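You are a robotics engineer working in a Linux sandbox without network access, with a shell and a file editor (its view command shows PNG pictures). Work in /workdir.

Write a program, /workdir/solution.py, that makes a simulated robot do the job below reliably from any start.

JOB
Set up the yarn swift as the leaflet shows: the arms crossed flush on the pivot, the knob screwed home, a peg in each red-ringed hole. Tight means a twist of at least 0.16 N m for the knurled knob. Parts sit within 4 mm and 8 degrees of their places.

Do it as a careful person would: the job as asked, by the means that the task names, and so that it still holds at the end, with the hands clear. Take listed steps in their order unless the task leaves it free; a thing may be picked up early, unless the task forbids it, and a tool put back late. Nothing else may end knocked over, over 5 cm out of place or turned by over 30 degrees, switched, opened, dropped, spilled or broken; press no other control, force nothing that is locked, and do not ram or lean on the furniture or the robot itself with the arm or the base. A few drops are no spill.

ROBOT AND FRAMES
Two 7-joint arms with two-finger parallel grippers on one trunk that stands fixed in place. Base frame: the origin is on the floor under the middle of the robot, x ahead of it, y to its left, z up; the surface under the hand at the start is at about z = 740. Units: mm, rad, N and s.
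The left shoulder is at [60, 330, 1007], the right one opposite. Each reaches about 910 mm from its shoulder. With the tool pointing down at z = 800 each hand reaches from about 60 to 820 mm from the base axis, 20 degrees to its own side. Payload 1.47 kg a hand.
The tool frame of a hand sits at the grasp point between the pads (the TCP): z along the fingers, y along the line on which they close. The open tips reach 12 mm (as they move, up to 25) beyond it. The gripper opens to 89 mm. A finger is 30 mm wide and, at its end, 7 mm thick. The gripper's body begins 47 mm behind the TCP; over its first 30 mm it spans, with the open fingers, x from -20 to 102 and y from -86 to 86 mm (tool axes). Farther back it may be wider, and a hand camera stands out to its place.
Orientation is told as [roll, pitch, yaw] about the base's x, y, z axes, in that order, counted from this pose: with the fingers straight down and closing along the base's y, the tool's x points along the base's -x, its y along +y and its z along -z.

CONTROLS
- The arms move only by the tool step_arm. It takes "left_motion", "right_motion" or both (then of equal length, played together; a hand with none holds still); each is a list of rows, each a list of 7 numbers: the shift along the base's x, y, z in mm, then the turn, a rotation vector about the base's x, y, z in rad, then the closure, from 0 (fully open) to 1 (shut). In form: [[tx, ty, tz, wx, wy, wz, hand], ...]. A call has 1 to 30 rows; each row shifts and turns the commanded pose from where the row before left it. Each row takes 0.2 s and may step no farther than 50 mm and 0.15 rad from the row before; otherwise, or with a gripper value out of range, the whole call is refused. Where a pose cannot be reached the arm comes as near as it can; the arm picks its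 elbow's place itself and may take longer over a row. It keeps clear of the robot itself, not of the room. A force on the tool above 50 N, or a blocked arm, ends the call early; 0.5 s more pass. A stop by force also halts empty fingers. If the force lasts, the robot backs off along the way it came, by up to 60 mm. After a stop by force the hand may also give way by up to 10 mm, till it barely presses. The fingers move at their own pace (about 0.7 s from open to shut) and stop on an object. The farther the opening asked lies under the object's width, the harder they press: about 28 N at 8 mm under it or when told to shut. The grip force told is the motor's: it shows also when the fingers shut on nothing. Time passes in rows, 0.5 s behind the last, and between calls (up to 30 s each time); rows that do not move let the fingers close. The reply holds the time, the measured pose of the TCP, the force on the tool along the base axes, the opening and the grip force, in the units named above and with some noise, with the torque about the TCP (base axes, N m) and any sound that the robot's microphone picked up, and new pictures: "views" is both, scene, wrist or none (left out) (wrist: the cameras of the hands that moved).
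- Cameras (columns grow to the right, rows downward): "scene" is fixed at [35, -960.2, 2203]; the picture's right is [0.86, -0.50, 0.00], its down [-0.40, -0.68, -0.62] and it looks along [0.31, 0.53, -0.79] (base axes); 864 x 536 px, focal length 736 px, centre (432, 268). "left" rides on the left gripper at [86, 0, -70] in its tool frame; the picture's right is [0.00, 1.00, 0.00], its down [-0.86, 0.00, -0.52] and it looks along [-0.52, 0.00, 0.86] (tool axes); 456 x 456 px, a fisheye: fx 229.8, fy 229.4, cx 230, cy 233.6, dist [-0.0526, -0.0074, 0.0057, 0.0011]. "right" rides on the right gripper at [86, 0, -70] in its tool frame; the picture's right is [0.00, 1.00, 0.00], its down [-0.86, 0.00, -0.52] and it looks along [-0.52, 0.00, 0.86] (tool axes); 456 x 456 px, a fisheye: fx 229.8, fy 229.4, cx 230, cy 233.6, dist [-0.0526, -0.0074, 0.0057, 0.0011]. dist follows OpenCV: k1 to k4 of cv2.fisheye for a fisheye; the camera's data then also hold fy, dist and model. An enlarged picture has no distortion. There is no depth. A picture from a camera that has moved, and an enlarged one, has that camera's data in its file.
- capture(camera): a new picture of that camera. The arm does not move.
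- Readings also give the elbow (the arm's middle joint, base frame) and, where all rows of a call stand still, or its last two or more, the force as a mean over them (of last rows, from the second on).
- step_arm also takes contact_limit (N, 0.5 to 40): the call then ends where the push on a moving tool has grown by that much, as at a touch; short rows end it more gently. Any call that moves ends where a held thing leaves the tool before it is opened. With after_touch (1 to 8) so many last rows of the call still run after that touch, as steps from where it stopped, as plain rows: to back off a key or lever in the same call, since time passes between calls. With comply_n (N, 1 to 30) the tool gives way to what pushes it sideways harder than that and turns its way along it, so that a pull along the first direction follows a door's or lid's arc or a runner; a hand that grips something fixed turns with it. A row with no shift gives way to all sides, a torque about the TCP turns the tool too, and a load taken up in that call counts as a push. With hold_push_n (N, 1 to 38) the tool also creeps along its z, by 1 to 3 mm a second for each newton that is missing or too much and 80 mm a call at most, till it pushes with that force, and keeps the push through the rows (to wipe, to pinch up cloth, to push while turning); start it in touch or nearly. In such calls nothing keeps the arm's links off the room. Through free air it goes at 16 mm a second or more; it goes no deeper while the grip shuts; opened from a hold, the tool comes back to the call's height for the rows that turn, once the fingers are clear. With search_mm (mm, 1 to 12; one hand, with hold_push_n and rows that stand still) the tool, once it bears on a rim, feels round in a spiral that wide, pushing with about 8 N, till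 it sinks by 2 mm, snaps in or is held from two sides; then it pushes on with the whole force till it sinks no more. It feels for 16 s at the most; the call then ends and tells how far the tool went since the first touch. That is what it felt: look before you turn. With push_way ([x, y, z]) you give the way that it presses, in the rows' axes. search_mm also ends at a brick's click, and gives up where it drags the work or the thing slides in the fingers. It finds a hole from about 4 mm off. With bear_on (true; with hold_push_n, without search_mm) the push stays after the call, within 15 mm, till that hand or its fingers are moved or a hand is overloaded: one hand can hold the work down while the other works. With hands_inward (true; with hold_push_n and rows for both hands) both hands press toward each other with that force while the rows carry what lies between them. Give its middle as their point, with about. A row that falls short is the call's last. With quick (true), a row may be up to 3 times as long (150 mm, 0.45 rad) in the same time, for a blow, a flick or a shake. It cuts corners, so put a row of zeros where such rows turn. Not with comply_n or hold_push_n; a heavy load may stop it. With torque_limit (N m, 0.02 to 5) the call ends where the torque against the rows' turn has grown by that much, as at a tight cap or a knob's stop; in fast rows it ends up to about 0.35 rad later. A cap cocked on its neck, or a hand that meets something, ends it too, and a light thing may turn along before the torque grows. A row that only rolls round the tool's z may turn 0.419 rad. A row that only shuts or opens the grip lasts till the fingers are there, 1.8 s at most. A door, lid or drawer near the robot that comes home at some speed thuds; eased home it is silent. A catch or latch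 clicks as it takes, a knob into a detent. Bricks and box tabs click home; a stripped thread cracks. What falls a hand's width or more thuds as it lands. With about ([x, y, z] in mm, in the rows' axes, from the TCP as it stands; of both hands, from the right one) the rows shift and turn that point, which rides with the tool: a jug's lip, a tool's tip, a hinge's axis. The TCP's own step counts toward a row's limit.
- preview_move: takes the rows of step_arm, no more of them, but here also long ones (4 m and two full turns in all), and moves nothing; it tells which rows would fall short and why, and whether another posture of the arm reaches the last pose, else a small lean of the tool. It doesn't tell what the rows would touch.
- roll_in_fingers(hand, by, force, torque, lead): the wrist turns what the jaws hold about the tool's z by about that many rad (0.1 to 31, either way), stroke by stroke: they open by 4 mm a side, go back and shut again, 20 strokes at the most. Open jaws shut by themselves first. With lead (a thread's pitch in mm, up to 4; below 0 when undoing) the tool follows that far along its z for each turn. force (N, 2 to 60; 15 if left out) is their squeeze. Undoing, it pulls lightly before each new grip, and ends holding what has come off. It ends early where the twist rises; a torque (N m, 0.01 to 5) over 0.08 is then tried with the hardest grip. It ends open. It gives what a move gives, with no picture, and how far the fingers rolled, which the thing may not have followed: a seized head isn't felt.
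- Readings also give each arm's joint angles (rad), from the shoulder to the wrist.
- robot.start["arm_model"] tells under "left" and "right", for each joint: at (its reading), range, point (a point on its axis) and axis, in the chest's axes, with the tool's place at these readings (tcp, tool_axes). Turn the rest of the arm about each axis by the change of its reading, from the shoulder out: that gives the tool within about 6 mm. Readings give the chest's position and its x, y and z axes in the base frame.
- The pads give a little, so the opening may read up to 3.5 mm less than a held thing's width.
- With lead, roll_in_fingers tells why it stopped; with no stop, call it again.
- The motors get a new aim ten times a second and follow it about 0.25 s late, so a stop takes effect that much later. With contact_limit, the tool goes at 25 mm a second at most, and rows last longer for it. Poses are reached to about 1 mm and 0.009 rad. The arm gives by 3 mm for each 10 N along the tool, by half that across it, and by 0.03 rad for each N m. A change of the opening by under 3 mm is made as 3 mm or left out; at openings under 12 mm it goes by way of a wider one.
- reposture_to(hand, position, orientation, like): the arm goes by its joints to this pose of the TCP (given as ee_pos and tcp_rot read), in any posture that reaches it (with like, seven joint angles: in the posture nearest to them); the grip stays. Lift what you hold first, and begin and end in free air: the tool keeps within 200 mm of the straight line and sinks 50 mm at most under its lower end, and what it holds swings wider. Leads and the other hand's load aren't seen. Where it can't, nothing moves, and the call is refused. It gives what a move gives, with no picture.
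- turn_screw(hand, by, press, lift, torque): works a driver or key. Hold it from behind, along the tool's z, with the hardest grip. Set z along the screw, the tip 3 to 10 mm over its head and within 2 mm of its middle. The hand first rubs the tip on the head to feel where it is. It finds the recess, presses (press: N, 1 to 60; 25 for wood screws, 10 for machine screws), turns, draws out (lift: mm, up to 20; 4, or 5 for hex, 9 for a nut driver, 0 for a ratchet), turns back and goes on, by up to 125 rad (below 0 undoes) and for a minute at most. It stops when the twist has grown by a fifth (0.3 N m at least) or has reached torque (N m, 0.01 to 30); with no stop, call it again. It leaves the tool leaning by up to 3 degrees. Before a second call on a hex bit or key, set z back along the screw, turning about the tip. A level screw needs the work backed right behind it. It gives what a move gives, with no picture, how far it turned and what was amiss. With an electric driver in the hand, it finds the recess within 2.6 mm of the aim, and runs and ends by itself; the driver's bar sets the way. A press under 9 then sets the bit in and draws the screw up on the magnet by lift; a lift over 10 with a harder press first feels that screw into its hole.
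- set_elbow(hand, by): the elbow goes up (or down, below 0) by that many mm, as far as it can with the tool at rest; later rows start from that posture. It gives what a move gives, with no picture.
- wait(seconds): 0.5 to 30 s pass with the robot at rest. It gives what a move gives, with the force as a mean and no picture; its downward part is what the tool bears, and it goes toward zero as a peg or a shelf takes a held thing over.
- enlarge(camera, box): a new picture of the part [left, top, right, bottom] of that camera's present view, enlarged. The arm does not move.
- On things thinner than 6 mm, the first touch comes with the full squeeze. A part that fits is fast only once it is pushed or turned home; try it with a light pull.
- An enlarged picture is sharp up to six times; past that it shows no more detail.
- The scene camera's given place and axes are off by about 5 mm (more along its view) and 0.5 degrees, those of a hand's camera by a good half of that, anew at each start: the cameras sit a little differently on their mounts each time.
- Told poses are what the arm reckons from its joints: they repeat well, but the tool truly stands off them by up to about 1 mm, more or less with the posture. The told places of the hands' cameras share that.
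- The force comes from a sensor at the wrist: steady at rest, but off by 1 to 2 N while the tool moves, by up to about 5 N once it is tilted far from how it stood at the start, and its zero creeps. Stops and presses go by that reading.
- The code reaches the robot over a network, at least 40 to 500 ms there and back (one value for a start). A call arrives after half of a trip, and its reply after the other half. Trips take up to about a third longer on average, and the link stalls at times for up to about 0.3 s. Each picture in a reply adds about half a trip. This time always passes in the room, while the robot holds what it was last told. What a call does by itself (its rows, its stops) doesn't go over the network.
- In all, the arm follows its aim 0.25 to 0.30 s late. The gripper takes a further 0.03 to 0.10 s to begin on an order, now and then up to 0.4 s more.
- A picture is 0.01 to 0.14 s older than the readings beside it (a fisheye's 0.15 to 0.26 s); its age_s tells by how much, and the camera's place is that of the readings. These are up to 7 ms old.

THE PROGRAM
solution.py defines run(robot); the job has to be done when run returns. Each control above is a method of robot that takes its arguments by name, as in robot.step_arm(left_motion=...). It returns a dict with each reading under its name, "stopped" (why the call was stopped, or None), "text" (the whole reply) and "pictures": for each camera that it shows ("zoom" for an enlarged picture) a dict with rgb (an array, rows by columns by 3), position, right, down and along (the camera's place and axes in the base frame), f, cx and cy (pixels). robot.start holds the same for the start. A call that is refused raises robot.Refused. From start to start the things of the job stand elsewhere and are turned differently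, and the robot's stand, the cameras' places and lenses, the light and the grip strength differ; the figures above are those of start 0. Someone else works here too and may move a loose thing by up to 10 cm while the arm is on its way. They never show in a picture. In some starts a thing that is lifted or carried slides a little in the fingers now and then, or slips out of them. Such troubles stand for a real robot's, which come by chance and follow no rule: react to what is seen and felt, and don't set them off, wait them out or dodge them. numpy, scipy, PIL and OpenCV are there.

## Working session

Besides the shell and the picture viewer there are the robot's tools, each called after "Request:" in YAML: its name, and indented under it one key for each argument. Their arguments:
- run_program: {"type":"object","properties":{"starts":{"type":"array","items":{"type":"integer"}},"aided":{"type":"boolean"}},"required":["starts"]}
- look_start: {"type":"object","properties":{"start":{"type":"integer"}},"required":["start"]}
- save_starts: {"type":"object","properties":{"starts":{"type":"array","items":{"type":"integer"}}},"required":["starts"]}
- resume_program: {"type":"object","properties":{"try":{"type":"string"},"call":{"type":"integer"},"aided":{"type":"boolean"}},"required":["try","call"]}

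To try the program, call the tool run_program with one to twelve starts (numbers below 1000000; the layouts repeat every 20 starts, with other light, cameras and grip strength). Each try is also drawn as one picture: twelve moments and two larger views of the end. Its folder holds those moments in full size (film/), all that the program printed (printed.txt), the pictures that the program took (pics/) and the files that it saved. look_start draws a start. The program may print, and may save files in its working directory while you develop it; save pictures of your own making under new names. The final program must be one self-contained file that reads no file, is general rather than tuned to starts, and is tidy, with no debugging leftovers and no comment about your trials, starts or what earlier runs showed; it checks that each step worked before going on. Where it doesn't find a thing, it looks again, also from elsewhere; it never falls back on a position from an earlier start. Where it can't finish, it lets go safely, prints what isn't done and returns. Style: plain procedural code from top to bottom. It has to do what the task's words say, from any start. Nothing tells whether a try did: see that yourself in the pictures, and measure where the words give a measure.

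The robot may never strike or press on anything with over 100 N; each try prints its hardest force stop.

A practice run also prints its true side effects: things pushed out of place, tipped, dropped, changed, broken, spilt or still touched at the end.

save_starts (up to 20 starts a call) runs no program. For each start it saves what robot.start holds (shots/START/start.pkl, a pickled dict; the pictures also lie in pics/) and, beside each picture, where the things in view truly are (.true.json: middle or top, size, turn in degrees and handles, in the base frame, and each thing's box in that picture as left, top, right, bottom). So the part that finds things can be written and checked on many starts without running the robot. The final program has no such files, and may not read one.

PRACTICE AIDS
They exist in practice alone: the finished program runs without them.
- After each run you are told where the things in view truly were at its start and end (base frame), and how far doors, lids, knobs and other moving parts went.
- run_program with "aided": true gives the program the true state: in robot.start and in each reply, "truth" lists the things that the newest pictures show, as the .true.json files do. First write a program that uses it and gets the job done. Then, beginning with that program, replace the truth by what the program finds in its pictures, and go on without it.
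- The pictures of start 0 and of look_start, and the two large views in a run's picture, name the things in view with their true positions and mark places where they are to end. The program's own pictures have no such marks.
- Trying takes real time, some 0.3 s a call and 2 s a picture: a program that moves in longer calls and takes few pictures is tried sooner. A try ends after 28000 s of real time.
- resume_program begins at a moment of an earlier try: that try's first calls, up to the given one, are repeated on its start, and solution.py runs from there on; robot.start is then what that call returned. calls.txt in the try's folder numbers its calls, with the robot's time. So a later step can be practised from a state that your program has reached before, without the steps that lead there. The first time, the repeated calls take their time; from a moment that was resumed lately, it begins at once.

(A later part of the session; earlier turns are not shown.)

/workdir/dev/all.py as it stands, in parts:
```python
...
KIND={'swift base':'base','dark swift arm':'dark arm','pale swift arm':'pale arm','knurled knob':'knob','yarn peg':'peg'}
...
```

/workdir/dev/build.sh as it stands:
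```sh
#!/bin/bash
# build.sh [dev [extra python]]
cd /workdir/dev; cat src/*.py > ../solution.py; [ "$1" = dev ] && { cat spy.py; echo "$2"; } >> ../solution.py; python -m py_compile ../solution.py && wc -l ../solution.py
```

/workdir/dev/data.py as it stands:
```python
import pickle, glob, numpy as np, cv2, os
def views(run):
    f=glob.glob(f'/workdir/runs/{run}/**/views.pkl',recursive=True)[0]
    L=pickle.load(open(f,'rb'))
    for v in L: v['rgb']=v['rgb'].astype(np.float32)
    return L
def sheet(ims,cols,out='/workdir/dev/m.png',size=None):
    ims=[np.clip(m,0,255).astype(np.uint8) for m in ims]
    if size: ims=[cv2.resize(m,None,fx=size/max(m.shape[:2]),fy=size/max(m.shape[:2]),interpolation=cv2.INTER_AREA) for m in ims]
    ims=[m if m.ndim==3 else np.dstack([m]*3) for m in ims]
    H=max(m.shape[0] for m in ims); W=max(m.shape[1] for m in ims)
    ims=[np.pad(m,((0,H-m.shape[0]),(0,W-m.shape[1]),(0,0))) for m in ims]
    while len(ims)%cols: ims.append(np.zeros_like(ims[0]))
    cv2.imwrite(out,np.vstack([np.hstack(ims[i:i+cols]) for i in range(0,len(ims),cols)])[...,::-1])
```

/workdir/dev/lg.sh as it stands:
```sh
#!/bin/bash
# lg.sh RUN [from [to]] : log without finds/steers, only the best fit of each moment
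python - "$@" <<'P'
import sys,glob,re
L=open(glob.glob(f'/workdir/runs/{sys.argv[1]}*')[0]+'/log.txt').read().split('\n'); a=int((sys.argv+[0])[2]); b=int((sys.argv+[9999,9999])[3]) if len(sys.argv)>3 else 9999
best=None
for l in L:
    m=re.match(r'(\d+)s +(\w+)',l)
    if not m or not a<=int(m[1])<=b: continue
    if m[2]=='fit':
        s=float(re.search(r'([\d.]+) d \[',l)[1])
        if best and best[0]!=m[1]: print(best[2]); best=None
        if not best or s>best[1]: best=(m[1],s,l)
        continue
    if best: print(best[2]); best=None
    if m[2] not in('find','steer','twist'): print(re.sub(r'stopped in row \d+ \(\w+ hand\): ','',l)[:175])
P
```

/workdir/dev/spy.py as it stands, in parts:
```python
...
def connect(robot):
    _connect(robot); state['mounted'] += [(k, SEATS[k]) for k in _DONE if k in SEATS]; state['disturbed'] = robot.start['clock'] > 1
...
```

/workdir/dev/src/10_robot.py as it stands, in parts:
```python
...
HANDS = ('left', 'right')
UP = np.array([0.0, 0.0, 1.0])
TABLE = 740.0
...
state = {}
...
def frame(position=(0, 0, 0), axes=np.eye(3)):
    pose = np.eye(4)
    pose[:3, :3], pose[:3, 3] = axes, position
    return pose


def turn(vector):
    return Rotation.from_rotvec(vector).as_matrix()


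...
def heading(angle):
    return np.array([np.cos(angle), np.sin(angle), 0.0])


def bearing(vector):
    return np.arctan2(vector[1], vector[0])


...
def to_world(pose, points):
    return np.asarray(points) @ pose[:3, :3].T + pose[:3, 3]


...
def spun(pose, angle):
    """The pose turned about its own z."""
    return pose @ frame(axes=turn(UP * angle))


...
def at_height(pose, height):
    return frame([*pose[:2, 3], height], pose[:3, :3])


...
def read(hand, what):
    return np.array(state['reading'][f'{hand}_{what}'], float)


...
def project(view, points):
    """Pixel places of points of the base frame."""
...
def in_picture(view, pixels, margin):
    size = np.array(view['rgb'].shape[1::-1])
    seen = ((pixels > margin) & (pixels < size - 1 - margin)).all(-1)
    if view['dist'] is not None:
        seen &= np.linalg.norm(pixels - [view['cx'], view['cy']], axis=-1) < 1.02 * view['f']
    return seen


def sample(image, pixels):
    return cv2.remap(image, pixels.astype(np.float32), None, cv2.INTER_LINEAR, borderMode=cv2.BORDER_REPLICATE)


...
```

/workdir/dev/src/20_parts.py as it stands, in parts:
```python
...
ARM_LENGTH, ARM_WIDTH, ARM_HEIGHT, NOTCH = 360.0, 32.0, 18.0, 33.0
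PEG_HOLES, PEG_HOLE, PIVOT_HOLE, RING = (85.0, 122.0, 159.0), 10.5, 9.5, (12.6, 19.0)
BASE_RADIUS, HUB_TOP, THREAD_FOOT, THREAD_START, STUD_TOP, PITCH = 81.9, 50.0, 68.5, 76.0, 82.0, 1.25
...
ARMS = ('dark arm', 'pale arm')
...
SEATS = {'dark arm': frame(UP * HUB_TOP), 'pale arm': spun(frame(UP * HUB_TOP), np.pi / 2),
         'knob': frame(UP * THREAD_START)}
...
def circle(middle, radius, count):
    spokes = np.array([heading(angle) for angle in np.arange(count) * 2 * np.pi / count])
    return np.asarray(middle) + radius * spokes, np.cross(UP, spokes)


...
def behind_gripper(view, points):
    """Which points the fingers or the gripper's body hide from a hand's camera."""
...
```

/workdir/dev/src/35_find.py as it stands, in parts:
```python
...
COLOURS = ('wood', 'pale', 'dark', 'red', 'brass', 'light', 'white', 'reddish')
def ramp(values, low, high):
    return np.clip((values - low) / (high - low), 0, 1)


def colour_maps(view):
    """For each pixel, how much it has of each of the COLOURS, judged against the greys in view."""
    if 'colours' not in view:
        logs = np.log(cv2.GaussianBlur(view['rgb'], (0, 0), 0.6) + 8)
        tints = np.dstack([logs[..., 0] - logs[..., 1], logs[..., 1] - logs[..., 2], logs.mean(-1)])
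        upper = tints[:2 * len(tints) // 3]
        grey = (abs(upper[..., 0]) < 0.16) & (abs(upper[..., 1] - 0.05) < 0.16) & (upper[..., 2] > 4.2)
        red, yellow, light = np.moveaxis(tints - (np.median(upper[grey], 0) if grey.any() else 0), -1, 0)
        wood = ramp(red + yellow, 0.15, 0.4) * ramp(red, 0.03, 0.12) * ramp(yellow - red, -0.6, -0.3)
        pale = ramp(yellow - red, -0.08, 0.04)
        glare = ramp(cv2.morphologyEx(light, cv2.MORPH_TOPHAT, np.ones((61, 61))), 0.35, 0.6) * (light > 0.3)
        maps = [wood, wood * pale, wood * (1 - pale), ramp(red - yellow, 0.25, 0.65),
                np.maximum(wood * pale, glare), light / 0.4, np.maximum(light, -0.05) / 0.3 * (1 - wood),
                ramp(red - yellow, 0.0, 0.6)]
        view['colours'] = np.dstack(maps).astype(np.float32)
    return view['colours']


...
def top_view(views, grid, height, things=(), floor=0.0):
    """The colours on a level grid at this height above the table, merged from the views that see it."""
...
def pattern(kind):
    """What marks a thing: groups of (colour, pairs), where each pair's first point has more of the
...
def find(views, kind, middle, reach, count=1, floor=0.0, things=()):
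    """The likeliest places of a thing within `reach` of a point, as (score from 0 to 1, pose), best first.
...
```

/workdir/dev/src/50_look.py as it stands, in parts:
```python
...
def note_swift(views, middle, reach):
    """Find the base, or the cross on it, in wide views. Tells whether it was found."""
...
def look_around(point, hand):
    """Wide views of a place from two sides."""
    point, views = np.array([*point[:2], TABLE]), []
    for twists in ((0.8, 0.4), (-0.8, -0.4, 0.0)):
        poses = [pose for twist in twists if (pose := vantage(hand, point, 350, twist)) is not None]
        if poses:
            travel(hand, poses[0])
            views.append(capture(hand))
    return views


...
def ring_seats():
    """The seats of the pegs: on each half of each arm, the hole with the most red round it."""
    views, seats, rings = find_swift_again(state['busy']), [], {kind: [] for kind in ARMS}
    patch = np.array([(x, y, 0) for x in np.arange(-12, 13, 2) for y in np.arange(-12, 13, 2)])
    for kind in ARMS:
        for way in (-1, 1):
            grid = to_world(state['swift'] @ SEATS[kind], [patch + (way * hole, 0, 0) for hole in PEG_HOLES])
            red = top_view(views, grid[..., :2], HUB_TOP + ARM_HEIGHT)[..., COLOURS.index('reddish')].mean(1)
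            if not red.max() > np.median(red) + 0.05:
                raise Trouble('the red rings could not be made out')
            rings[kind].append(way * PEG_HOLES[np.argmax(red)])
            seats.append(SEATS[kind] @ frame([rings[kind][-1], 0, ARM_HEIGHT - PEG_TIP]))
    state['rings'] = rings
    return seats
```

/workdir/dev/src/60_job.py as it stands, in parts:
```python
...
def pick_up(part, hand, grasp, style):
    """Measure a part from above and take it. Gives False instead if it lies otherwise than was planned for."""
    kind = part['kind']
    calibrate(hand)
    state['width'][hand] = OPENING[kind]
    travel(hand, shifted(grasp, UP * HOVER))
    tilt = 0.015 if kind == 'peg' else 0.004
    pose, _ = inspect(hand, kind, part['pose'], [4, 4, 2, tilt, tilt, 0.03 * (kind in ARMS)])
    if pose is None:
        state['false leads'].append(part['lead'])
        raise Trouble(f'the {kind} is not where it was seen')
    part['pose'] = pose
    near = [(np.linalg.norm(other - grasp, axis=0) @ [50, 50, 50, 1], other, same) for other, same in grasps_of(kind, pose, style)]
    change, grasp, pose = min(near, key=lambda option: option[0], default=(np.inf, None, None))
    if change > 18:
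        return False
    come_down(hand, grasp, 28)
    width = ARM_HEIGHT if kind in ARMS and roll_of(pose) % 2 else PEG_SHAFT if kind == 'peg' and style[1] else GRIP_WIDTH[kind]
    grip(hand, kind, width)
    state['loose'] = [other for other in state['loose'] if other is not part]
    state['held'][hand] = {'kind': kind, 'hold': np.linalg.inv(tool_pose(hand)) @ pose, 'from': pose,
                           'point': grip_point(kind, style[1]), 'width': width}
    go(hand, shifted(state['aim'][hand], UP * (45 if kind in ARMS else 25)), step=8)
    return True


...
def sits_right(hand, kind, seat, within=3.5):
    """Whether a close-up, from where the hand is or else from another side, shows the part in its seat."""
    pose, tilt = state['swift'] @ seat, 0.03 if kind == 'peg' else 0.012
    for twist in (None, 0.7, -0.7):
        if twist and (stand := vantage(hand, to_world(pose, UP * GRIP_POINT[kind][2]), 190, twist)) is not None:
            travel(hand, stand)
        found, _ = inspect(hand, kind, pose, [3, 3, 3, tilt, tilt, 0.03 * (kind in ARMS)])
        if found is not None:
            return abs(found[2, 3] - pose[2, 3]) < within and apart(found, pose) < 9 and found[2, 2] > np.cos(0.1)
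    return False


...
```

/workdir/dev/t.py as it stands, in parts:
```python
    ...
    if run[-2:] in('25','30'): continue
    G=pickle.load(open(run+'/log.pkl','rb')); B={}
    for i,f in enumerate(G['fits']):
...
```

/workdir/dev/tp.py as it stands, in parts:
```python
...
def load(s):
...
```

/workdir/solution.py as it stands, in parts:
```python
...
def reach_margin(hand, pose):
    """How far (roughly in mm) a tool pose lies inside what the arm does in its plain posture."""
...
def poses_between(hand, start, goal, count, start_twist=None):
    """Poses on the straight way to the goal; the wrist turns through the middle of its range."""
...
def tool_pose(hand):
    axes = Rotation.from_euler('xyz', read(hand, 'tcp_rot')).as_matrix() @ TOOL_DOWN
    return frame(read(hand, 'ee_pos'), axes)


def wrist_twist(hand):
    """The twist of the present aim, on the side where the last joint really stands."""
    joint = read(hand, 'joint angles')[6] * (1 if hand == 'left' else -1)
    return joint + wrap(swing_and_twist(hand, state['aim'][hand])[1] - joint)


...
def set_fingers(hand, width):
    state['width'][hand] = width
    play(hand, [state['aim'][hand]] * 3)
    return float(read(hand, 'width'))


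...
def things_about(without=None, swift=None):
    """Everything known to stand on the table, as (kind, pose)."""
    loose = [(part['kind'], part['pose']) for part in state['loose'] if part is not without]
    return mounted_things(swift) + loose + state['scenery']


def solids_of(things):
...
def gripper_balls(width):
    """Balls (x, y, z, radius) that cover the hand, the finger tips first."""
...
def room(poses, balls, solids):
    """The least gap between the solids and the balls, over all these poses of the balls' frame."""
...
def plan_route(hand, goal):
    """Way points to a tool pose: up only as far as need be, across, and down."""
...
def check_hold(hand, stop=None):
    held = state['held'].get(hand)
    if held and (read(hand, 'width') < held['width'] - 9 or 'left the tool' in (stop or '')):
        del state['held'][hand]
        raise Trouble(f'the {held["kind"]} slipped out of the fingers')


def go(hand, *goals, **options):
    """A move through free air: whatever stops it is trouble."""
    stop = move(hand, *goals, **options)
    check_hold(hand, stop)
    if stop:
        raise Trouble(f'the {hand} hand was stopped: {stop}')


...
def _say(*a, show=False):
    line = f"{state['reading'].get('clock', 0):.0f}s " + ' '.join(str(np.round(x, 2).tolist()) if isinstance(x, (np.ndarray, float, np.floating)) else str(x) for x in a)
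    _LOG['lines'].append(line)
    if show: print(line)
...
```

View /workdir/dev/m.png

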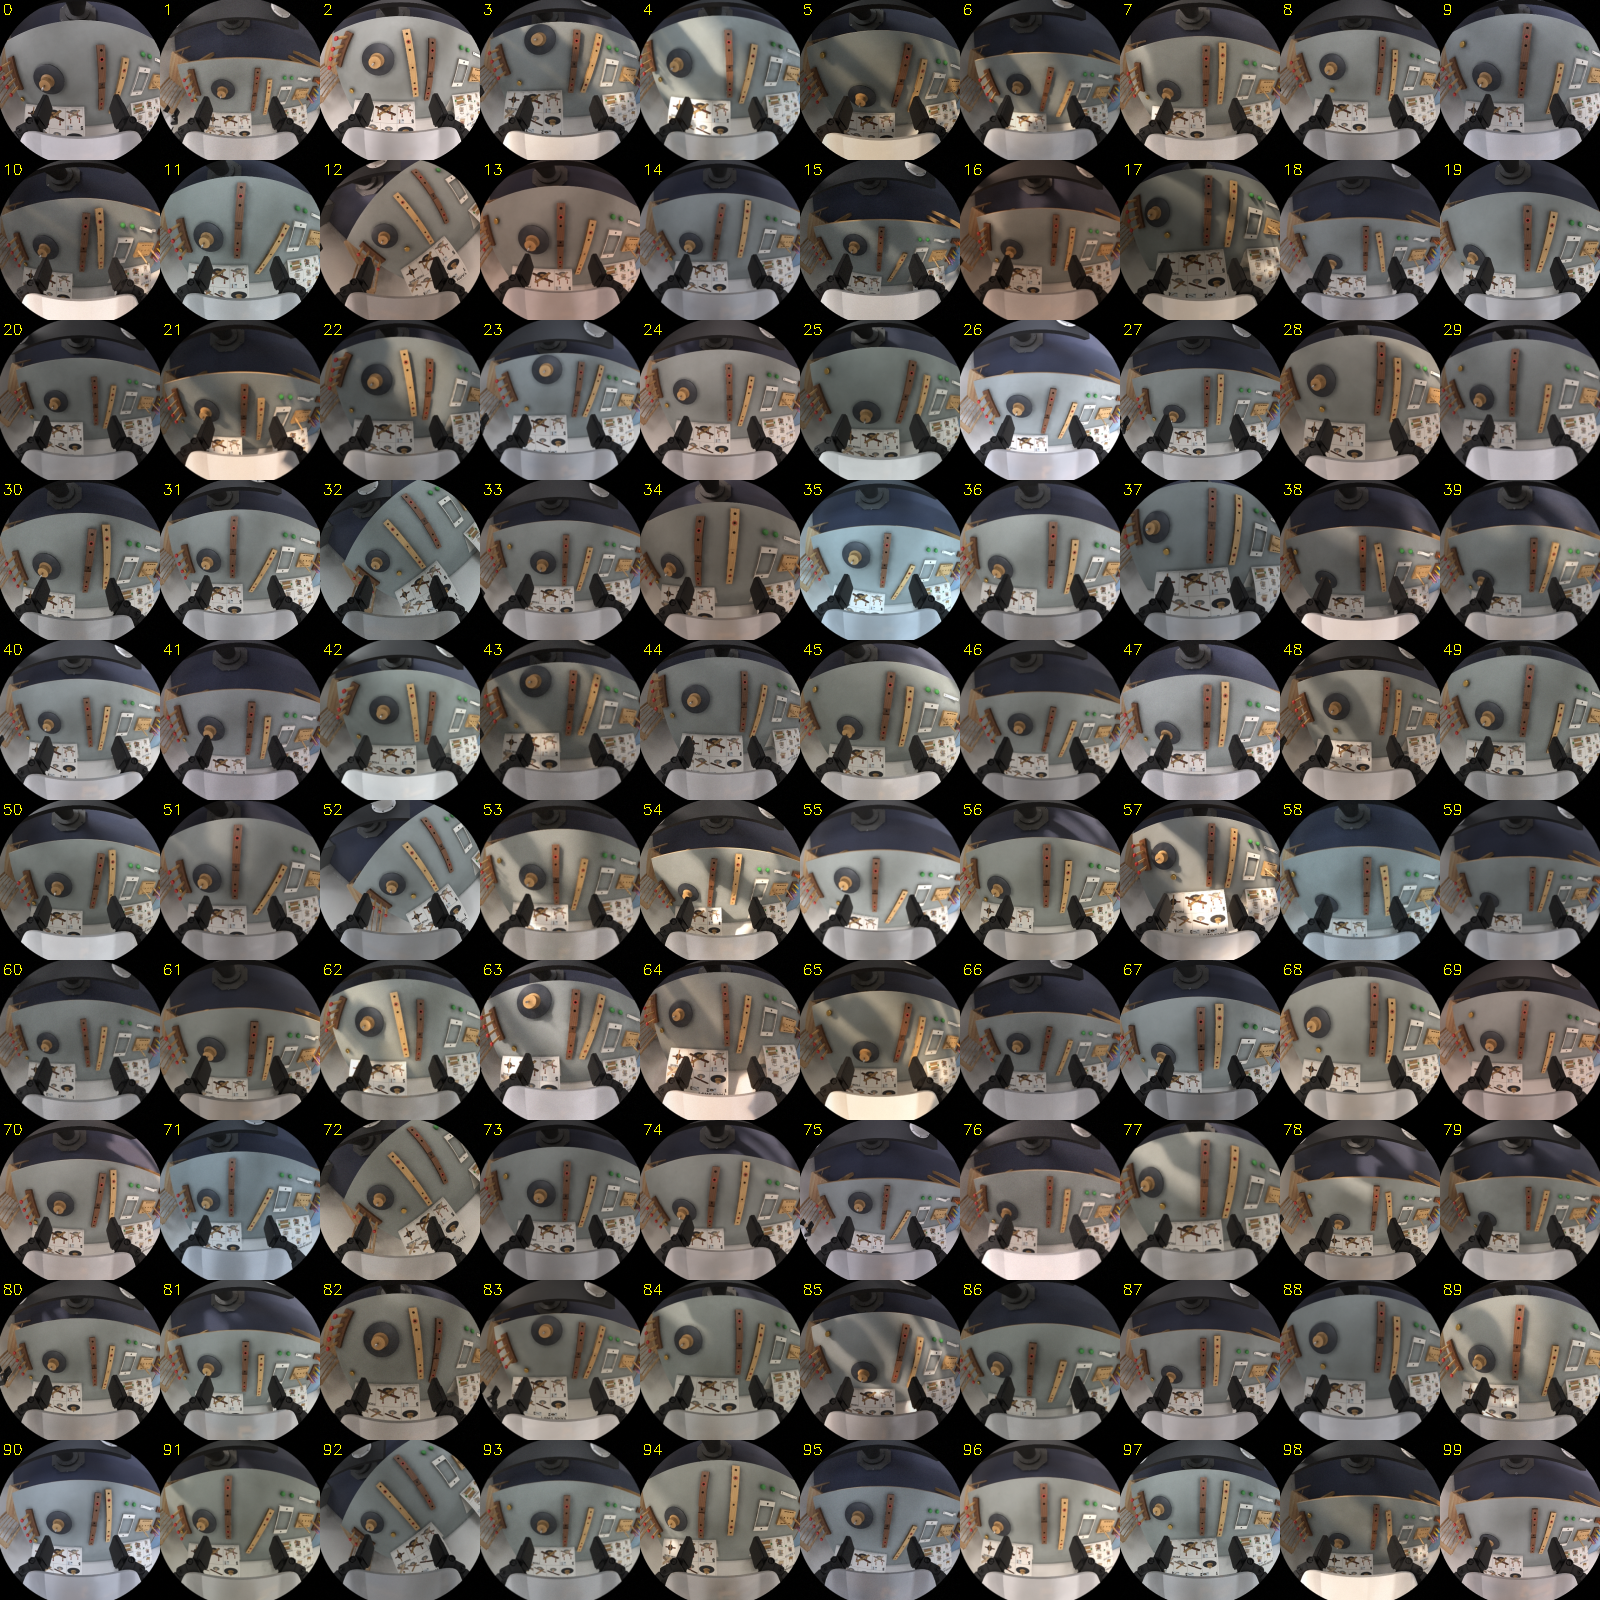

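```bash
cd /workdir/dev && cat all.py | head -40; cat > z.py <<'E'
from all import *
import pickle,json
class R: pass
rows=[]
for s in range(1000,1100):
    r=R(); r.start=pickle.load(open(f'/workdir/shots/{s}/start.pkl','rb')); connect(r)
    J=json.load(open(f'/workdir/shots/{s}/pics/000_left.true.json')); J=J if isinstance(J,list) else J['things']
    T={t['name']:np.array(t['centre']) for t in J}
    if 'swift base' not in T: continue
    for h in HANDS:
        v=state['lens'][h]
        logs = np.log(cv2.GaussianBlur(v['rgb'], (0, 0), 0.6) + 8)
        t = np.dstack([logs[..., 0] - logs[..., 1], logs[..., 1] - logs[..., 2], logs.mean(-1)])
        body=np.median(t[390:440,130:330].reshape(-1,3),0)
        pts=np.vstack([circle([*T['swift base'][:2],TABLE],rr,40)[0] for rr in (100,115,130)]); px=project(v,pts); ok=in_picture(v,px,3)&~behind_gripper(v,pts)
        if ok.sum()<30: continue
        tab=np.median(sample(t,px[ok][None])[0],0)
        rows.append([s,h=='left',*body,*tab])
A=np.array(rows); np.set_printoptions(precision=2,suppress=True,linewidth=150)
for n,x in (('body',A[:,2:5]),('table',A[:,5:8]),('diff',A[:,5:8]-A[:,2:5])): print(n,np.percentile(x,[0,2,10,50,90,98,100],axis=0).T,sep='\n')
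for c in (5,6,7): o=np.argsort(A[:,c]); print(c,A[o[:5],0],A[o[-5:],0])
E
python z.py
```

```text
import glob
from data import *
for _f in sorted(glob.glob('/workdir/dev/src/*.py')): exec(compile(open(_f).read(),_f,'exec'))
RUNS=[os.path.basename(r) for r in sorted(glob.glob('/workdir/runs/01[01]_*'))]
np.set_printoptions(precision=2,suppress=True,linewidth=170)
def overlay(v,kind,pose,others=(),k=2,im=None):
    if im is None: im=cv2.resize(np.clip(v['rgb'],0,255).astype(np.uint8),None,fx=k,fy=k,interpolation=cv2.INTER_CUBIC)
    p,t=visible_edges(v,kind,pose,others)
    for q in project(v,to_world(pose,p)): cv2.circle(im,tuple(int(round(((c+.5)*k-.5)*16)) for c in q),20,(0,255,0),-1,cv2.LINE_AA,4)
    return im
def true_pose(v,name,near=None):
    l=[t for t in v['truth'] if t['name']==name]
    if not l: return None
    t=l[0] if near is None else min(l,key=lambda t:np.linalg.norm(np.array(t['centre'][:2])-near[:2]))
    return frame([*t['centre'][:2],t['foot_top_z'][0]],turn(UP*np.radians(t['yaw'])))
KIND={'swift base':'base','dark swift arm':'dark arm','pale swift arm':'pale arm','knurled knob':'knob','yarn peg':'peg'}
state['rings']={'dark arm':[-122,122],'pale arm':[-122,122]}
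body
[[-0.11 -0.03 -0.01  0.04  0.08  0.11  0.17]
 [-0.08 -0.07 -0.03  0.01  0.06  0.09  0.12]
 [ 4.62  4.83  4.91  5.08  5.29  5.49  5.5 ]]
table
[[-0.15 -0.08 -0.05 -0.01  0.04  0.07  0.13]
 [-0.06 -0.05 -0.02  0.03  0.08  0.11  0.14]
 [ 4.2   4.46  4.59  4.77  4.96  5.12  5.19]]
diff
[[-0.09 -0.07 -0.06 -0.04 -0.03 -0.    0.02]
 [-0.06 -0.02  0.01  0.02  0.04  0.04  0.05]
 [-1.   -0.92 -0.57 -0.28 -0.14  0.01  0.07]]
5 [1035. 1058. 1071. 1088. 1032.] [1089. 1057. 1069. 1013. 1016.]
6 [1035. 1090. 1071. 1023. 1088.] [1054. 1091. 1053. 1083. 1016.]
7 [1017. 1005. 1085. 1016. 1098.] [1063. 1047. 1054. 1055. 1026.]
```

```bash
cd /workdir/dev && python - <<'E'
p='src/35_find.py'; s=open(p).read()
old=s[s.index("        upper = tints[:2"):s.index("        wood = ramp(red + yellow")]
new='''        rows, columns = tints.shape[:2]
        body = np.median(tints[int(0.86 * rows):int(0.96 * rows), int(0.3 * columns):int(0.7 * columns)], (0, 1))
        upper, usual = tints[:2 * rows // 3], body + (-0.04, 0.02, -0.3)
        grey = (abs(upper - usual) < (0.13, 0.13, 0.8)).all(-1) & (upper[..., 2] > 4.0)
        red, yellow, light = np.moveaxis(tints - (np.median(upper[grey], 0) if grey.any() else usual), -1, 0)
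'''
s=s.replace(old,new).replace('''"""For each pixel, how much it has of each of the COLOURS, judged against the greys in view."""''','''"""For each pixel, how much it has of each of the COLOURS, judged against the greys in view:
    the pixels that are tinted like the gripper's body at the foot of the picture."""''')
open(p,'w').write(s)
E
cat > tr.py <<'E'
# ring contrast on logged runs
from all import *
import pickle,re,sys
for run in sorted(sum([glob.glob(f'/workdir/runs/{a}*') for a in sys.argv[1:]],[])):
    G=pickle.load(open(run+'/log.pkl','rb')); L=G['lines']
    ks=[i for i,l in enumerate(L) if 'sits knob True' in l]
    if len(ks)<2: continue
    l=[l for l in L[ks[-1]:] if 'find cross' in l or 'find swift' in l or 'find dark arm 50' in l][0]; n=int(re.search(r'views to (\d+)',l)[1])
    views=[dict(v,rgb=v['rgb'].astype(np.float32)) for v in G['finds'][n-2:n]]
    P=[f for f in G['fits'] if f['kind']=='pale arm' and abs(f['pose'][2,3]-790)<3 and f['share']>.75][-1]['pose']
    state['mounted']=[('base',np.eye(4))]+[(k,SEATS[k]) for k in ARMS]; state['swift']=at_height(spun(P,-np.pi/2),TABLE)
    note_swift(views,state['swift'][:3,3],150)
    patch = np.array([(x, y, 0) for x in np.arange(-12, 13, 2) for y in np.arange(-12, 13, 2)]); out=[]
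    for kind in ARMS:
        for way in (-1, 1):
            grid = to_world(state['swift'] @ SEATS[kind], [patch + (way * hole, 0, 0) for hole in PEG_HOLES])
            red = top_view(views, grid[..., :2], HUB_TOP + ARM_HEIGHT)[..., COLOURS.index('reddish')]
            red = np.sort(red,1)[:,-30:].mean(1)
            out.append(f'{red[1]-max(red[0],red[2]):.2f}/{abs(red[0]-red[2]):.2f}')
    print(run[-11:],*out)
E
python tr.py 019 027
```

```text
019_start24 0.71/0.03 0.64/0.03 0.59/0.00 0.53/0.00
019_start26 0.76/0.00 0.64/0.04 0.48/0.00 0.54/0.00
019_start27 0.69/0.02 0.73/0.00 0.56/0.00 0.51/0.00
019_start28 0.68/0.02 0.71/0.01 0.53/0.00 0.54/0.00
019_start31 0.65/0.03 0.73/0.00 0.64/0.00 0.58/0.00
019_start32 0.64/0.00 0.67/0.02 0.61/0.00 0.55/0.02
019_start34 0.73/0.01 0.74/0.00 0.54/0.00 0.50/0.00
019_start37 0.73/0.02 0.63/0.02 0.56/0.00 0.56/0.00
019_start38 0.75/0.02 0.75/0.00 0.46/0.00 0.46/0.00
019_start39 0.61/0.11 0.68/0.01 0.60/0.03 0.57/0.02
027_start41 0.61/0.07 0.72/0.00 0.56/0.00 0.53/0.01
027_start43 0.69/0.00 0.72/0.00 0.52/0.00 0.52/0.01
027_start46 0.77/0.00 0.77/0.01 0.43/0.00 0.50/0.00
027_start49 0.66/0.04 0.66/0.08 0.63/0.00 0.61/0.00
027_start51 0.68/nan 0.71/0.00 0.59/0.00 0.61/0.00
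027_start52 0.55/0.08 0.62/0.02 0.69/0.00 0.64/0.00
027_start53 0.54/0.10 0.67/0.00 0.72/0.00 0.55/0.01
027_start55 0.72/0.00 0.65/nan 0.60/0.00 0.68/0.00
027_start57 0.62/0.07 0.55/0.12 0.65/0.00 0.51/0.02
027_start58 0.70/0.02 0.72/0.01 0.56/0.02 0.59/0.00
027_start59 0.65/0.05 0.73/0.01 0.57/0.00 0.58/0.00
```

```bash
cd /workdir/dev && python - <<'E'
p='src/50_look.py'; s=open(p).read()
s=s.replace('''    """Wide views of a place from two sides."""
    point, views = np.array([*point[:2], TABLE]), []
    for twists in ((0.8, 0.4), (-0.8, -0.4, 0.0)):''','''    """Wide views of a place from three sides."""
    point, views = np.array([*point[:2], TABLE]), []
    for twists in ((0.8, 0.4), (0.0,), (-0.8, -0.4)):''')
s=s.replace('''[..., COLOURS.index('reddish')].mean(1)
            if not red.max() > np.median(red) + 0.05:''','''[..., COLOURS.index('reddish')]
            red = np.sort(np.nan_to_num(red), 1)[:, -30:].mean(1)
            if red.max() < np.sort(red)[-2] + 0.15:''')
open(p,'w').write(s)
E
cat > tv.py <<'E'
# first-survey scores on logged runs: true things (score, miss) and best false
from all import *
import pickle,sys,json
def truth(L):
    T={}
    for s in [L]+list(range(1000+L,1100,20)):
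      for f in glob.glob(f'/workdir/shots/{s}/pics/*.true.json'):
        J=json.load(open(f)); J=J if isinstance(J,list) else J['things']
        for t in J:
            c=np.array(t['centre'][:2])
            if t['name']=='leaflet': c=c+96.5*heading(np.radians(t['yaw']-90))[:2]
            if t['name'] in KIND or t['name']=='leaflet': T[(KIND.get(t['name'],'leaflet'),*np.round(c/10))]=c
    return T
for run in sorted(sum([glob.glob(f'/workdir/runs/{a}*') for a in sys.argv[1:]],[])):
    G=pickle.load(open(run+'/log.pkl','rb')); st=int(run.split('start')[1]); T=truth(st%20)
    views=[dict(v,rgb=v['rgb'].astype(np.float32)) for v in G['finds'][:10]]; out=[]
    for kind,floor,n in (('base',0,1),('dark arm',0,1),('pale arm',0,1),('peg',7,4),('knob',0,1),('leaflet',0,1)):
        F=find(views,kind,[560,100],[420,750],n+(2 if kind=='leaflet' else 8),floor); C=[c for k,c in T.items() if k[0]==kind]
        d=[min(np.linalg.norm(p[:2,3]-c) for c in C) for s,p in F]
        good=[(s,e) for (s,p),e in zip(F,d) if e<14][:n if kind!='leaflet' else 2]; bad=[s for (s,p),e in zip(F,d) if e>(150 if kind in ARMS else 25)]
        out.append(f"{kind[:4]} "+(f"{min(good)[0]:.2f}({max(e for s,e in good):2.0f})" if len(good)>=n else 'MISSED  ')+f"/{max(bad+[0]):.2f}")
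    print(st,*out,flush=True)
E
export OMP_NUM_THREADS=1; (python tv.py 019 > /tmp/a.txt & python tv.py 027 > /tmp/b.txt; wait); cat /tmp/a.txt /tmp/b.txt
```

```text
24 base 0.99( 3)/0.43 dark 0.86( 4)/0.33 pale 0.90( 5)/0.41 peg 0.98( 4)/0.67 knob 0.92( 5)/0.67 leaf 0.76( 3)/0.84Traceback (most recent call last):
  File "/workdir/dev/tv.py", line 19, in <module>
    d=[min(np.linalg.norm(p[:2,3]-c) for c in C) for s,p in F]
       ~~~^^^^^^^^^^^^^^^^^^^^^^^^^^^^^^^^^^^^^^
ValueError: min() iterable argument is empty
Traceback (most recent call last):
  File "/workdir/dev/tv.py", line 19, in <module>
    d=[min(np.linalg.norm(p[:2,3]-c) for c in C) for s,p in F]
       ~~~^^^^^^^^^^^^^^^^^^^^^^^^^^^^^^^^^^^^^^
ValueError: min() iterable argument is empty
```

```bash
cd /workdir/dev && sed -i 's/d=\[min(np.linalg.norm(p\[:2,3\]-c) for c in C) for s,p in F\]/d=[min([np.linalg.norm(p[:2,3]-c) for c in C] or [0]) for s,p in F]/' tv.py; export OMP_NUM_THREADS=1; (python tv.py 019 > /tmp/a.txt & python tv.py 027 > /tmp/b.txt; wait); cat /tmp/a.txt /tmp/b.txt
```

```text
24 base 0.99( 3)/0.43 dark 0.86( 4)/0.33 pale 0.90( 5)/0.41 peg 0.98( 4)/0.67 knob 0.92( 5)/0.67 leaf 0.76( 3)/0.84
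25 base 0.96( 6)/0.44 dark 0.83( 3)/0.26 pale 0.92( 3)/0.49 peg 0.96( 4)/0.54 knob 0.77( 9)/0.63 leaf 0.70( 0)/0.00
26 base 0.96( 4)/0.42 dark 0.95( 1)/0.30 pale 0.96( 0)/0.42 peg 0.99( 2)/0.29 knob 0.93( 6)/0.68 leaf 0.73( 0)/0.00
27 base 0.96( 1)/0.40 dark 0.86( 4)/0.31 pale 0.92( 3)/0.39 peg 0.99( 4)/0.49 knob 0.91( 3)/0.66 leaf 0.82( 0)/0.00
28 base 0.98( 5)/0.41 dark 0.94( 4)/0.34 pale 0.98( 4)/0.45 peg 0.99( 5)/0.64 knob 0.96( 4)/0.72 leaf 0.86( 7)/0.88
30 base 0.96( 1)/0.40 dark 0.97( 2)/0.33 pale 0.98( 2)/0.44 peg 0.96( 2)/0.54 knob 0.85( 2)/0.70 leaf 0.65( 0)/0.00
31 base 0.97( 3)/0.38 dark 0.93( 5)/0.28 pale 0.97( 1)/0.47 peg 0.92( 4)/0.41 knob 0.93( 7)/0.67 leaf 0.71( 8)/0.82
32 base 0.99( 6)/0.44 dark 0.98( 1)/0.34 pale 0.99( 2)/0.33 peg 0.99( 3)/0.71 knob 0.99( 2)/0.71 leaf 0.34( 0)/0.00
34 base 0.94( 3)/0.43 dark 0.62( 1)/0.35 pale 0.80( 4)/0.38 peg 0.96( 7)/0.56 knob 0.73(10)/0.63 leaf 0.79( 0)/0.00
37 base 0.98( 3)/0.49 dark 0.92( 3)/0.37 pale 0.98( 4)/0.42 peg 0.99( 4)/0.68 knob 0.97( 3)/0.70 leaf 0.75( 4)/0.87
38 base 0.93( 1)/0.42 dark 0.77( 2)/0.31 pale 0.90( 4)/0.33 peg 0.99( 4)/0.51 knob 0.94( 2)/0.66 leaf 0.68( 0)/0.00
39 base 0.92( 4)/0.41 dark 0.80( 4)/0.33 pale 0.90( 4)/0.35 peg 0.96( 3)/0.54 knob 0.89(10)/0.67 leaf 0.76( 0)/0.00
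41 base 0.94( 4)/0.45 dark 0.95( 8)/0.35 pale 0.93(13)/0.37 peg 0.98( 5)/0.66 knob 0.94( 3)/0.68 leaf 0.70( 0)/0.00
43 base 0.91( 9)/0.40 dark 0.80( 4)/0.36 pale 0.93( 4)/0.49 peg 0.97( 5)/0.56 knob 0.88( 3)/0.68 leaf 0.77( 4)/0.91
44 base 0.98( 4)/0.44 dark 0.86( 4)/0.31 pale 0.92( 2)/0.40 peg 0.99( 4)/0.63 knob 0.95( 5)/0.64 leaf 0.72( 8)/0.92
46 base 0.90( 9)/0.39 dark 0.99( 1)/0.31 pale 0.97( 3)/0.41 peg 0.98( 4)/0.25 knob 0.95( 4)/0.62 leaf 0.69( 0)/0.00
49 base 0.97( 2)/0.41 dark 0.94( 2)/0.33 pale 0.98( 4)/0.44 peg 1.00( 3)/0.62 knob 0.98( 6)/0.70 leaf 0.81(10)/0.86
51 base 0.97( 0)/0.36 dark 0.93( 4)/0.31 pale 0.97( 1)/0.49 peg 0.99( 3)/0.43 knob 0.94( 4)/0.66 leaf 0.72(10)/0.82
52 base 0.99( 7)/0.41 dark 0.97( 1)/0.33 pale 0.98( 1)/0.35 peg 0.93( 4)/0.72 knob 0.98( 4)/0.70 leaf 0.33( 0)/0.00
53 base 0.97( 4)/0.43 dark 0.96( 1)/0.34 pale 0.96( 4)/0.48 peg 0.99( 5)/0.55 knob 0.95( 5)/0.67 leaf 0.83( 0)/0.00
55 base 0.97( 5)/0.44 dark 0.94( 3)/0.30 pale 0.95( 5)/0.38 peg 0.96( 4)/0.61 knob 0.88( 5)/0.70 leaf 0.79( 0)/0.00
57 base 0.97( 6)/0.43 dark 0.95( 3)/0.33 pale 0.99( 4)/0.41 peg 1.00( 1)/0.64 knob 0.97( 1)/0.68 leaf 0.76( 7)/0.89
58 base 0.92( 4)/0.43 dark 0.88( 5)/0.32 pale 0.95( 6)/0.36 peg 0.97( 4)/0.60 knob 0.88( 4)/0.68 leaf 0.81( 0)/0.00
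59 base 0.93( 3)/0.40 dark 0.94( 2)/0.34 pale 0.97( 1)/0.34 peg 0.99( 3)/0.56 knob 0.93( 5)/0.66 leaf 0.88( 0)/0.00
```

```bash
cd /workdir/dev && cat > z.py <<'E'
from all import *
import pickle
ims=[]
G=pickle.load(open('/workdir/runs/027_start52/log.pkl','rb')); V=[dict(v,rgb=v['rgb'].astype(np.float32)) for v in G['finds'][:10]]
print([(round(s,2),p[:2,3],round(np.degrees(bearing(p[:3,0])))) for s,p in find(V,'leaflet',[560,100],[420,750],3)])
L=frame([758,676,TABLE],turn(UP*np.radians(48)))@frame([-96.5,0,0])
for i in (0,1):
    im=cv2.resize(G['finds'][i]['rgb'],None,fx=2,fy=2)
    for _,pairs in pattern('leaflet')[0]:
        for a,b in pairs:
            for p,c in ((a,(0,255,0)),(b,(255,0,0))): cv2.circle(im,(2*project(V[i],to_world(L,p))).astype(int).tolist(),2,c,-1)
    ims.append(im)
G=pickle.load(open('/workdir/runs/019_start34/log.pkl','rb')); ims+=[G['finds'][i]['rgb'] for i in (3,8)]
V=[dict(v,rgb=v['rgb'].astype(np.float32)) for v in G['finds'][:10]]
print([(round(s,2),p[:2,3]) for s,p in find(V,'knob',[560,100],[420,750],6)])
sheet(ims,2,size=700)
E
python z.py
```

```text
[(0.77, array([695., 607.]), 48), (0.33, array([884., 460.]), 55), (0.31, array([161., 790.]), -24)]
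[(0.73, array([ 770., -392.])), (0.63, array([563., 736.])), (0.61, array([404., 151.])), (0.58, array([ 665., -371.])), (0.55, array([ 722., -356.])), (0.54, array([ 614., -383.]))]
```

View /workdir/dev/m.png

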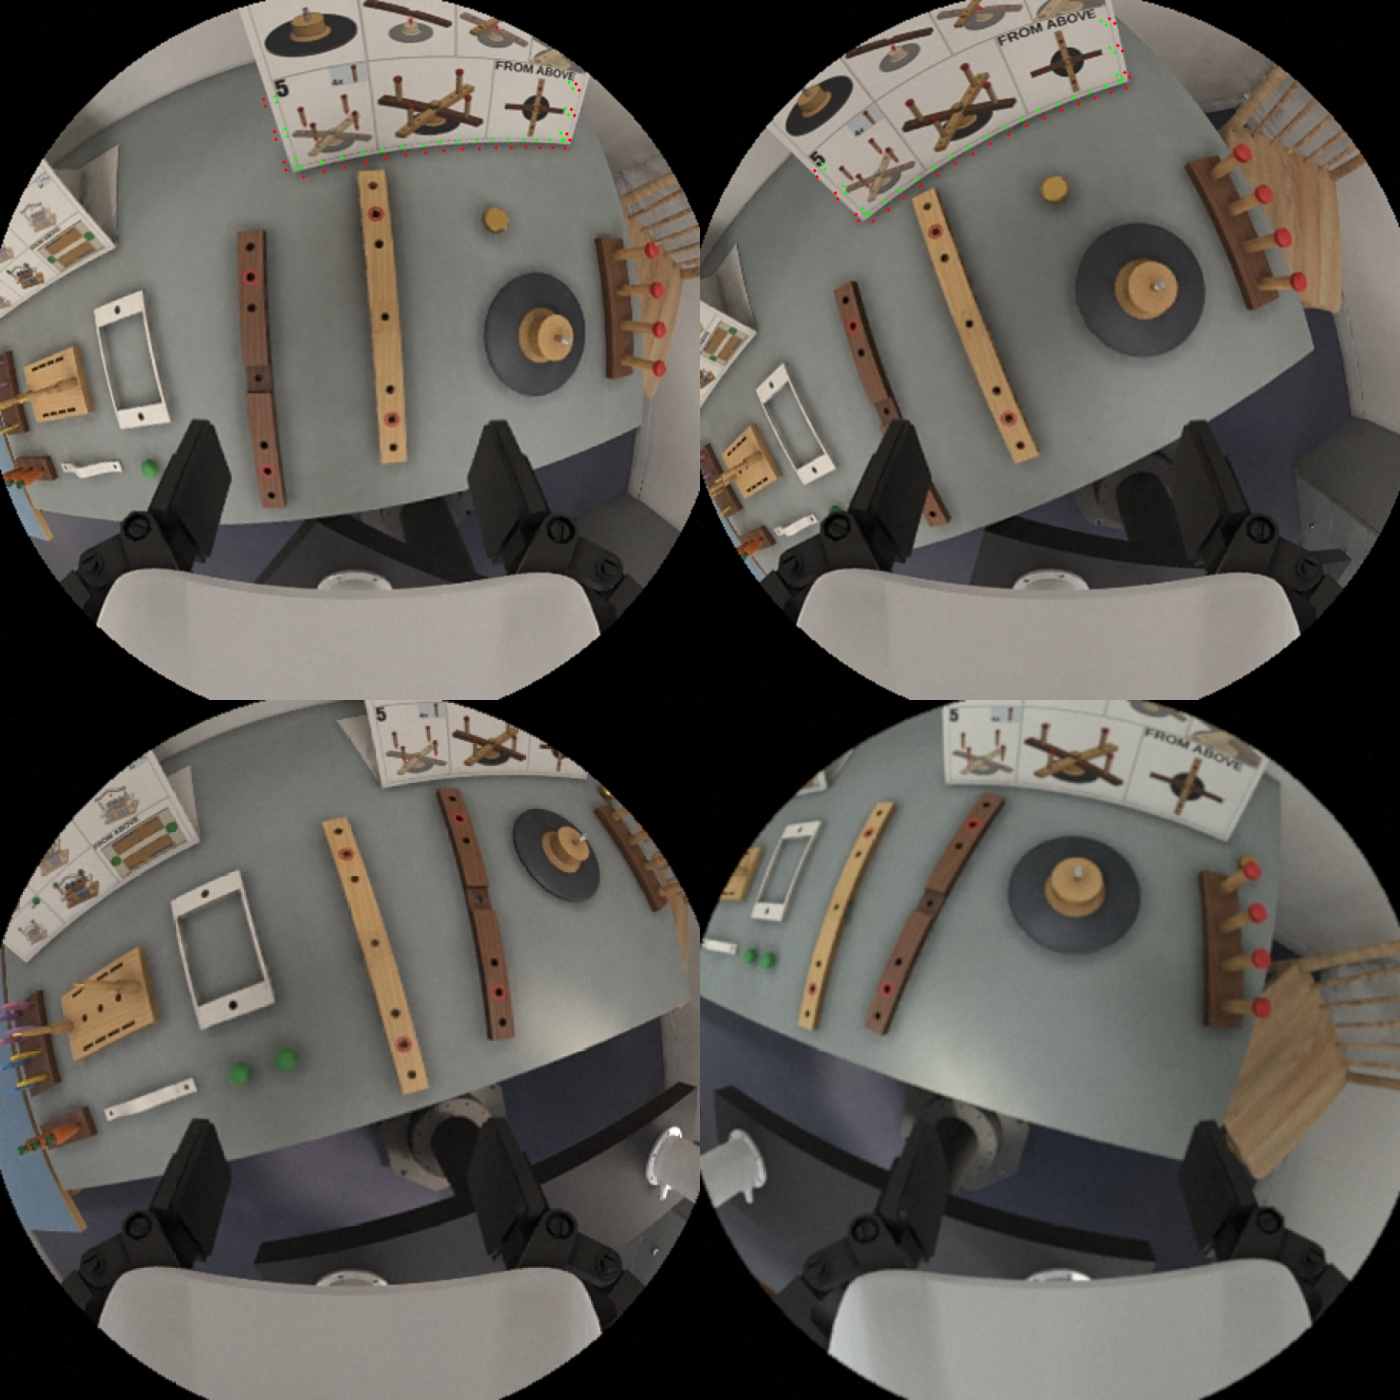

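```bash
cd /workdir && cat > dev/sum.sh <<'E'
#!/bin/bash
# sum.sh RUNPREFIX : one line per run: picks (+ in, x miss, w/W wiggle miss/in), troubles, calibration, least fit shares
for r in /workdir/runs/$1*; do echo -n "${r##*start}: "; awk '
$2=="pick"{ printf "|%s%s%s ", substr($4,1,2), ($4=="dark"||$4=="pale")?toupper(substr($6,1,1)):toupper(substr($5,1,1)), ($3=="True")?"":"?" }
$2=="lower"{ printf "%s", ($3=="True")?"+":"x" } $2=="wiggle"{ printf "%s", ($3=="True")?"W":"w" }
$2=="TROUBLE"{ printf " T(%s@%s)", $4, $1 } $2=="calibrate"&&($4!="base"||$5!="True"){ printf " c(%s %s %s)", substr($3,1,1), $4, ($5=="True"||$6=="True")?"ok":"no" }
$2=="twist"{ t=$3 } $2=="relayed"||$2=="spun"||$2=="handed"{ printf " %s", $2 } END{ print " tw", t }' $r/log.txt; done
E
chmod +x dev/sum.sh; dev/sum.sh 027; dev/lg.sh 027_start49 | grep -B8 -A12 TROUBLE | cut -c1-200
```

```text
41: |daL + T(pick_up@129s)|paL xW|knR +|peL +|peR +|peR +|peR + tw 0.24
43: |daR +|paL +|knL +|peR +|peR +|peR +|peR + tw 0.26
44:  T(survey@94s) T(survey@190s) T(survey@286s) T(survey@383s) T(survey@477s) T(survey@572s) tw 
46: |daL +|paL xW|knR +|peL +|peL +|peR +|peR + tw 0.26
49: |daR +|paL xW|knL +|peR +|peR +|peR +|peR + T(mount@435s)|peR + tw 0.22
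51: |daL xwxW|paL xW|knR + T(ring_seats@351s) T(ring_seats@406s) T(ring_seats@462s) T(ring_seats@517s) T(ring_seats@573s) T(ring_seats@627s) tw 0.23
52: |daL xW|paL xW|knL +|peL +|peL +|peL +|peL + tw 0.24
53: |daL xW|paL xW|knL +|peL +|peR +|peR +|peR + tw 0.25
55:  T(go@114s)|daR +|paL xW|knR + T(ring_seats@480s) T(ring_seats@541s) T(ring_seats@603s) T(ring_seats@666s) T(ring_seats@729s) T(ring_seats@790s) tw 0.23
57: |daL +|paR xW|knR +|peR +|peR +|peR +|peR + tw 0.25
58:  T(go@119s)|daR +|paR xwxwxW|knR xxx+|peR +|peR +|peR +|peR + tw 0.28
59:  T(go@106s)|daR +|paR xW|knR +|peR +|peR +|peR +|peR + tw 0.23
413s  fit 36 peg  0.85 d [-2.09, -0.22, 0.0] [0.12, -0.21, 0.0] at [429.2, -281.06, 747.0]
418s  grip right 21.6 [0.2, 0.0, 0.4] [-0.91, -0.3, 1.04, 2.54, 0.37, 0.78, -0.16]
420s pick True peg right lean (0, 0) w 21.6 F 21.7 twist -0.13
422s  fit 38 dark arm  0.89 d [-0.32, -0.38, -0.14] [-0.5, -0.04, -0.07] at [541.58, -71.08, 789.94]
432s  stop right the force on the tool changed by as mu [456.5, -158.7, 903.2]
432s  lower True at [0.03, -0.33, -2.38] F [0.2, 0.1, 1.1]
435s  fit 39 peg  0.93 d [-3.09, 6.12, 0.12] [2.16, -2.79, 0.0] at [450.25, -151.17, 795.27]
435s sits peg False
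435s TROUBLE in mount the peg does not sit right [455.8, -158.8, 958.0]
470s survey 12 [542.0, -68.0] [('peg', True, 449, -149, 795)]
478s  fit 40 peg  0.86 d [0.37, -1.73, 0.0] [0.2, -0.31, -0.0] at [449.8, -150.45, 795.0]
478s examined peg True [449.83, -150.43, 794.99] up [0.01, 0.0, 1.0]
480s  fit 46 peg  0.87 d [-0.58, -0.13, -0.51] [0.1, 0.05, -0.0] at [449.18, -150.42, 794.48]
486s  grip right 21.6 [0.2, -0.1, 0.1] [-0.3, -0.09, 0.72, 2.31, 0.08, 0.89, -0.15]
487s pick True peg right lean (0, 0) w 21.6 F 21.7 twist 0.09
490s  fit 48 dark arm  0.9 d [-2.49, -0.7, 0.03] [-0.57, -0.13, -0.84] at [541.9, -71.63, 790.3]
501s  stop right the force on the tool changed by as mu [450.0, -150.9, 901.4]
501s  lower True at [0.7, -0.17, -2.56] F [0.3, 0.2, 1.4]
504s  fit 49 peg  0.91 d [0.82, 0.07, -0.55] [-0.12, -0.18, 0.0] at [450.3, -150.41, 794.45]
504s sits peg True
```

```bash
cd /workdir/dev && sed -i 's/apart(found, pose) < 9 and/apart(found, pose) < 18 and/' src/60_job.py && cat > drops.py <<'E'
# drops.py start:kind:nth:when ... -> python snippet for build.sh that lets go of a part on purpose (dev tests only)
import sys,pickle
D={}
for a in sys.argv[1:]:
    s,k,n,w=a.split(':'); D[tuple(pickle.load(open(f'/workdir/shots/{s}/start.pkl','rb'))['left_ee_pos'])]=({'d':'dark arm','p':'pale arm','k':'knob','g':'peg'}[k],int(n),w)
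print(f'_DROPS={D}')
print('''
_travel, _N = travel, [0]
def travel(hand, goal):
    held = state['held'].get(hand); spec = _DROPS.get(tuple(state['robot'].start['left_ee_pos']))
    if held and spec and held['kind'] == spec[0] and not held.get('seen'):
        held['seen'] = 1; _N[0] += 1
        if _N[0] == spec[1]:
            state['aim'][hand] = tool_pose(hand)
            if spec[2] == 'look': _travel(hand, goal)
            elif spec[2] == 'side':
                a = state['aim'][hand]; ax = a[:3, 0] if spec[0] in ARMS else a[:3, 1]
                c = [frame(a[:3, 3] + UP * 20, turn(ax * w * 1.15) @ a[:3, :3]) for w in (1, -1)]
                go(hand, max(c, key=lambda p: min(reach_margin(hand, p), 30) + room([p], gripper_balls(50), solids_of(things_about()) + [(False, frame(UP * (TABLE - 50)), np.array([3000, 3000, 50]))])))
            else:
                way = plan_route(hand, goal); go(hand, way[0], poses_between(hand, way[0], way[-2], 10, wrist_twist(hand))[int(spec[2]) - 1])
            set_fingers(hand, 60); _say('DROPPED', spec, tool_pose(hand)[:3, 3]); set_fingers(hand, 0); check_hold(hand)
    _travel(hand, goal)
''')
E
export OMP_NUM_THREADS=1; python mock.py none 0 4; ./build.sh dev "$(python drops.py 1004:k:1:7 1005:k:1:look 1013:g:2:look 1016:g:1:6 1017:p:1:look 1035:d:1:look 1054:p:1:6 1057:d:1:6 1058:k:1:side 1063:d:1:side 1065:g:4:8 1085:p:1:side)"; tail -18 ../solution.py | cut -c1-150 | head -4
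```

```text
....1789 ../solution.py
_DROPS={(457.3, 70.5, 1035.2): ('knob', 1, '7'), (421.5, 192.1, 1008.6): ('knob', 1, 'look'), (440.3, 139.9, 994.6): ('peg', 2, 'look'), (384.1, 76.9,

_travel, _N = travel, [0]
def travel(hand, goal):
```

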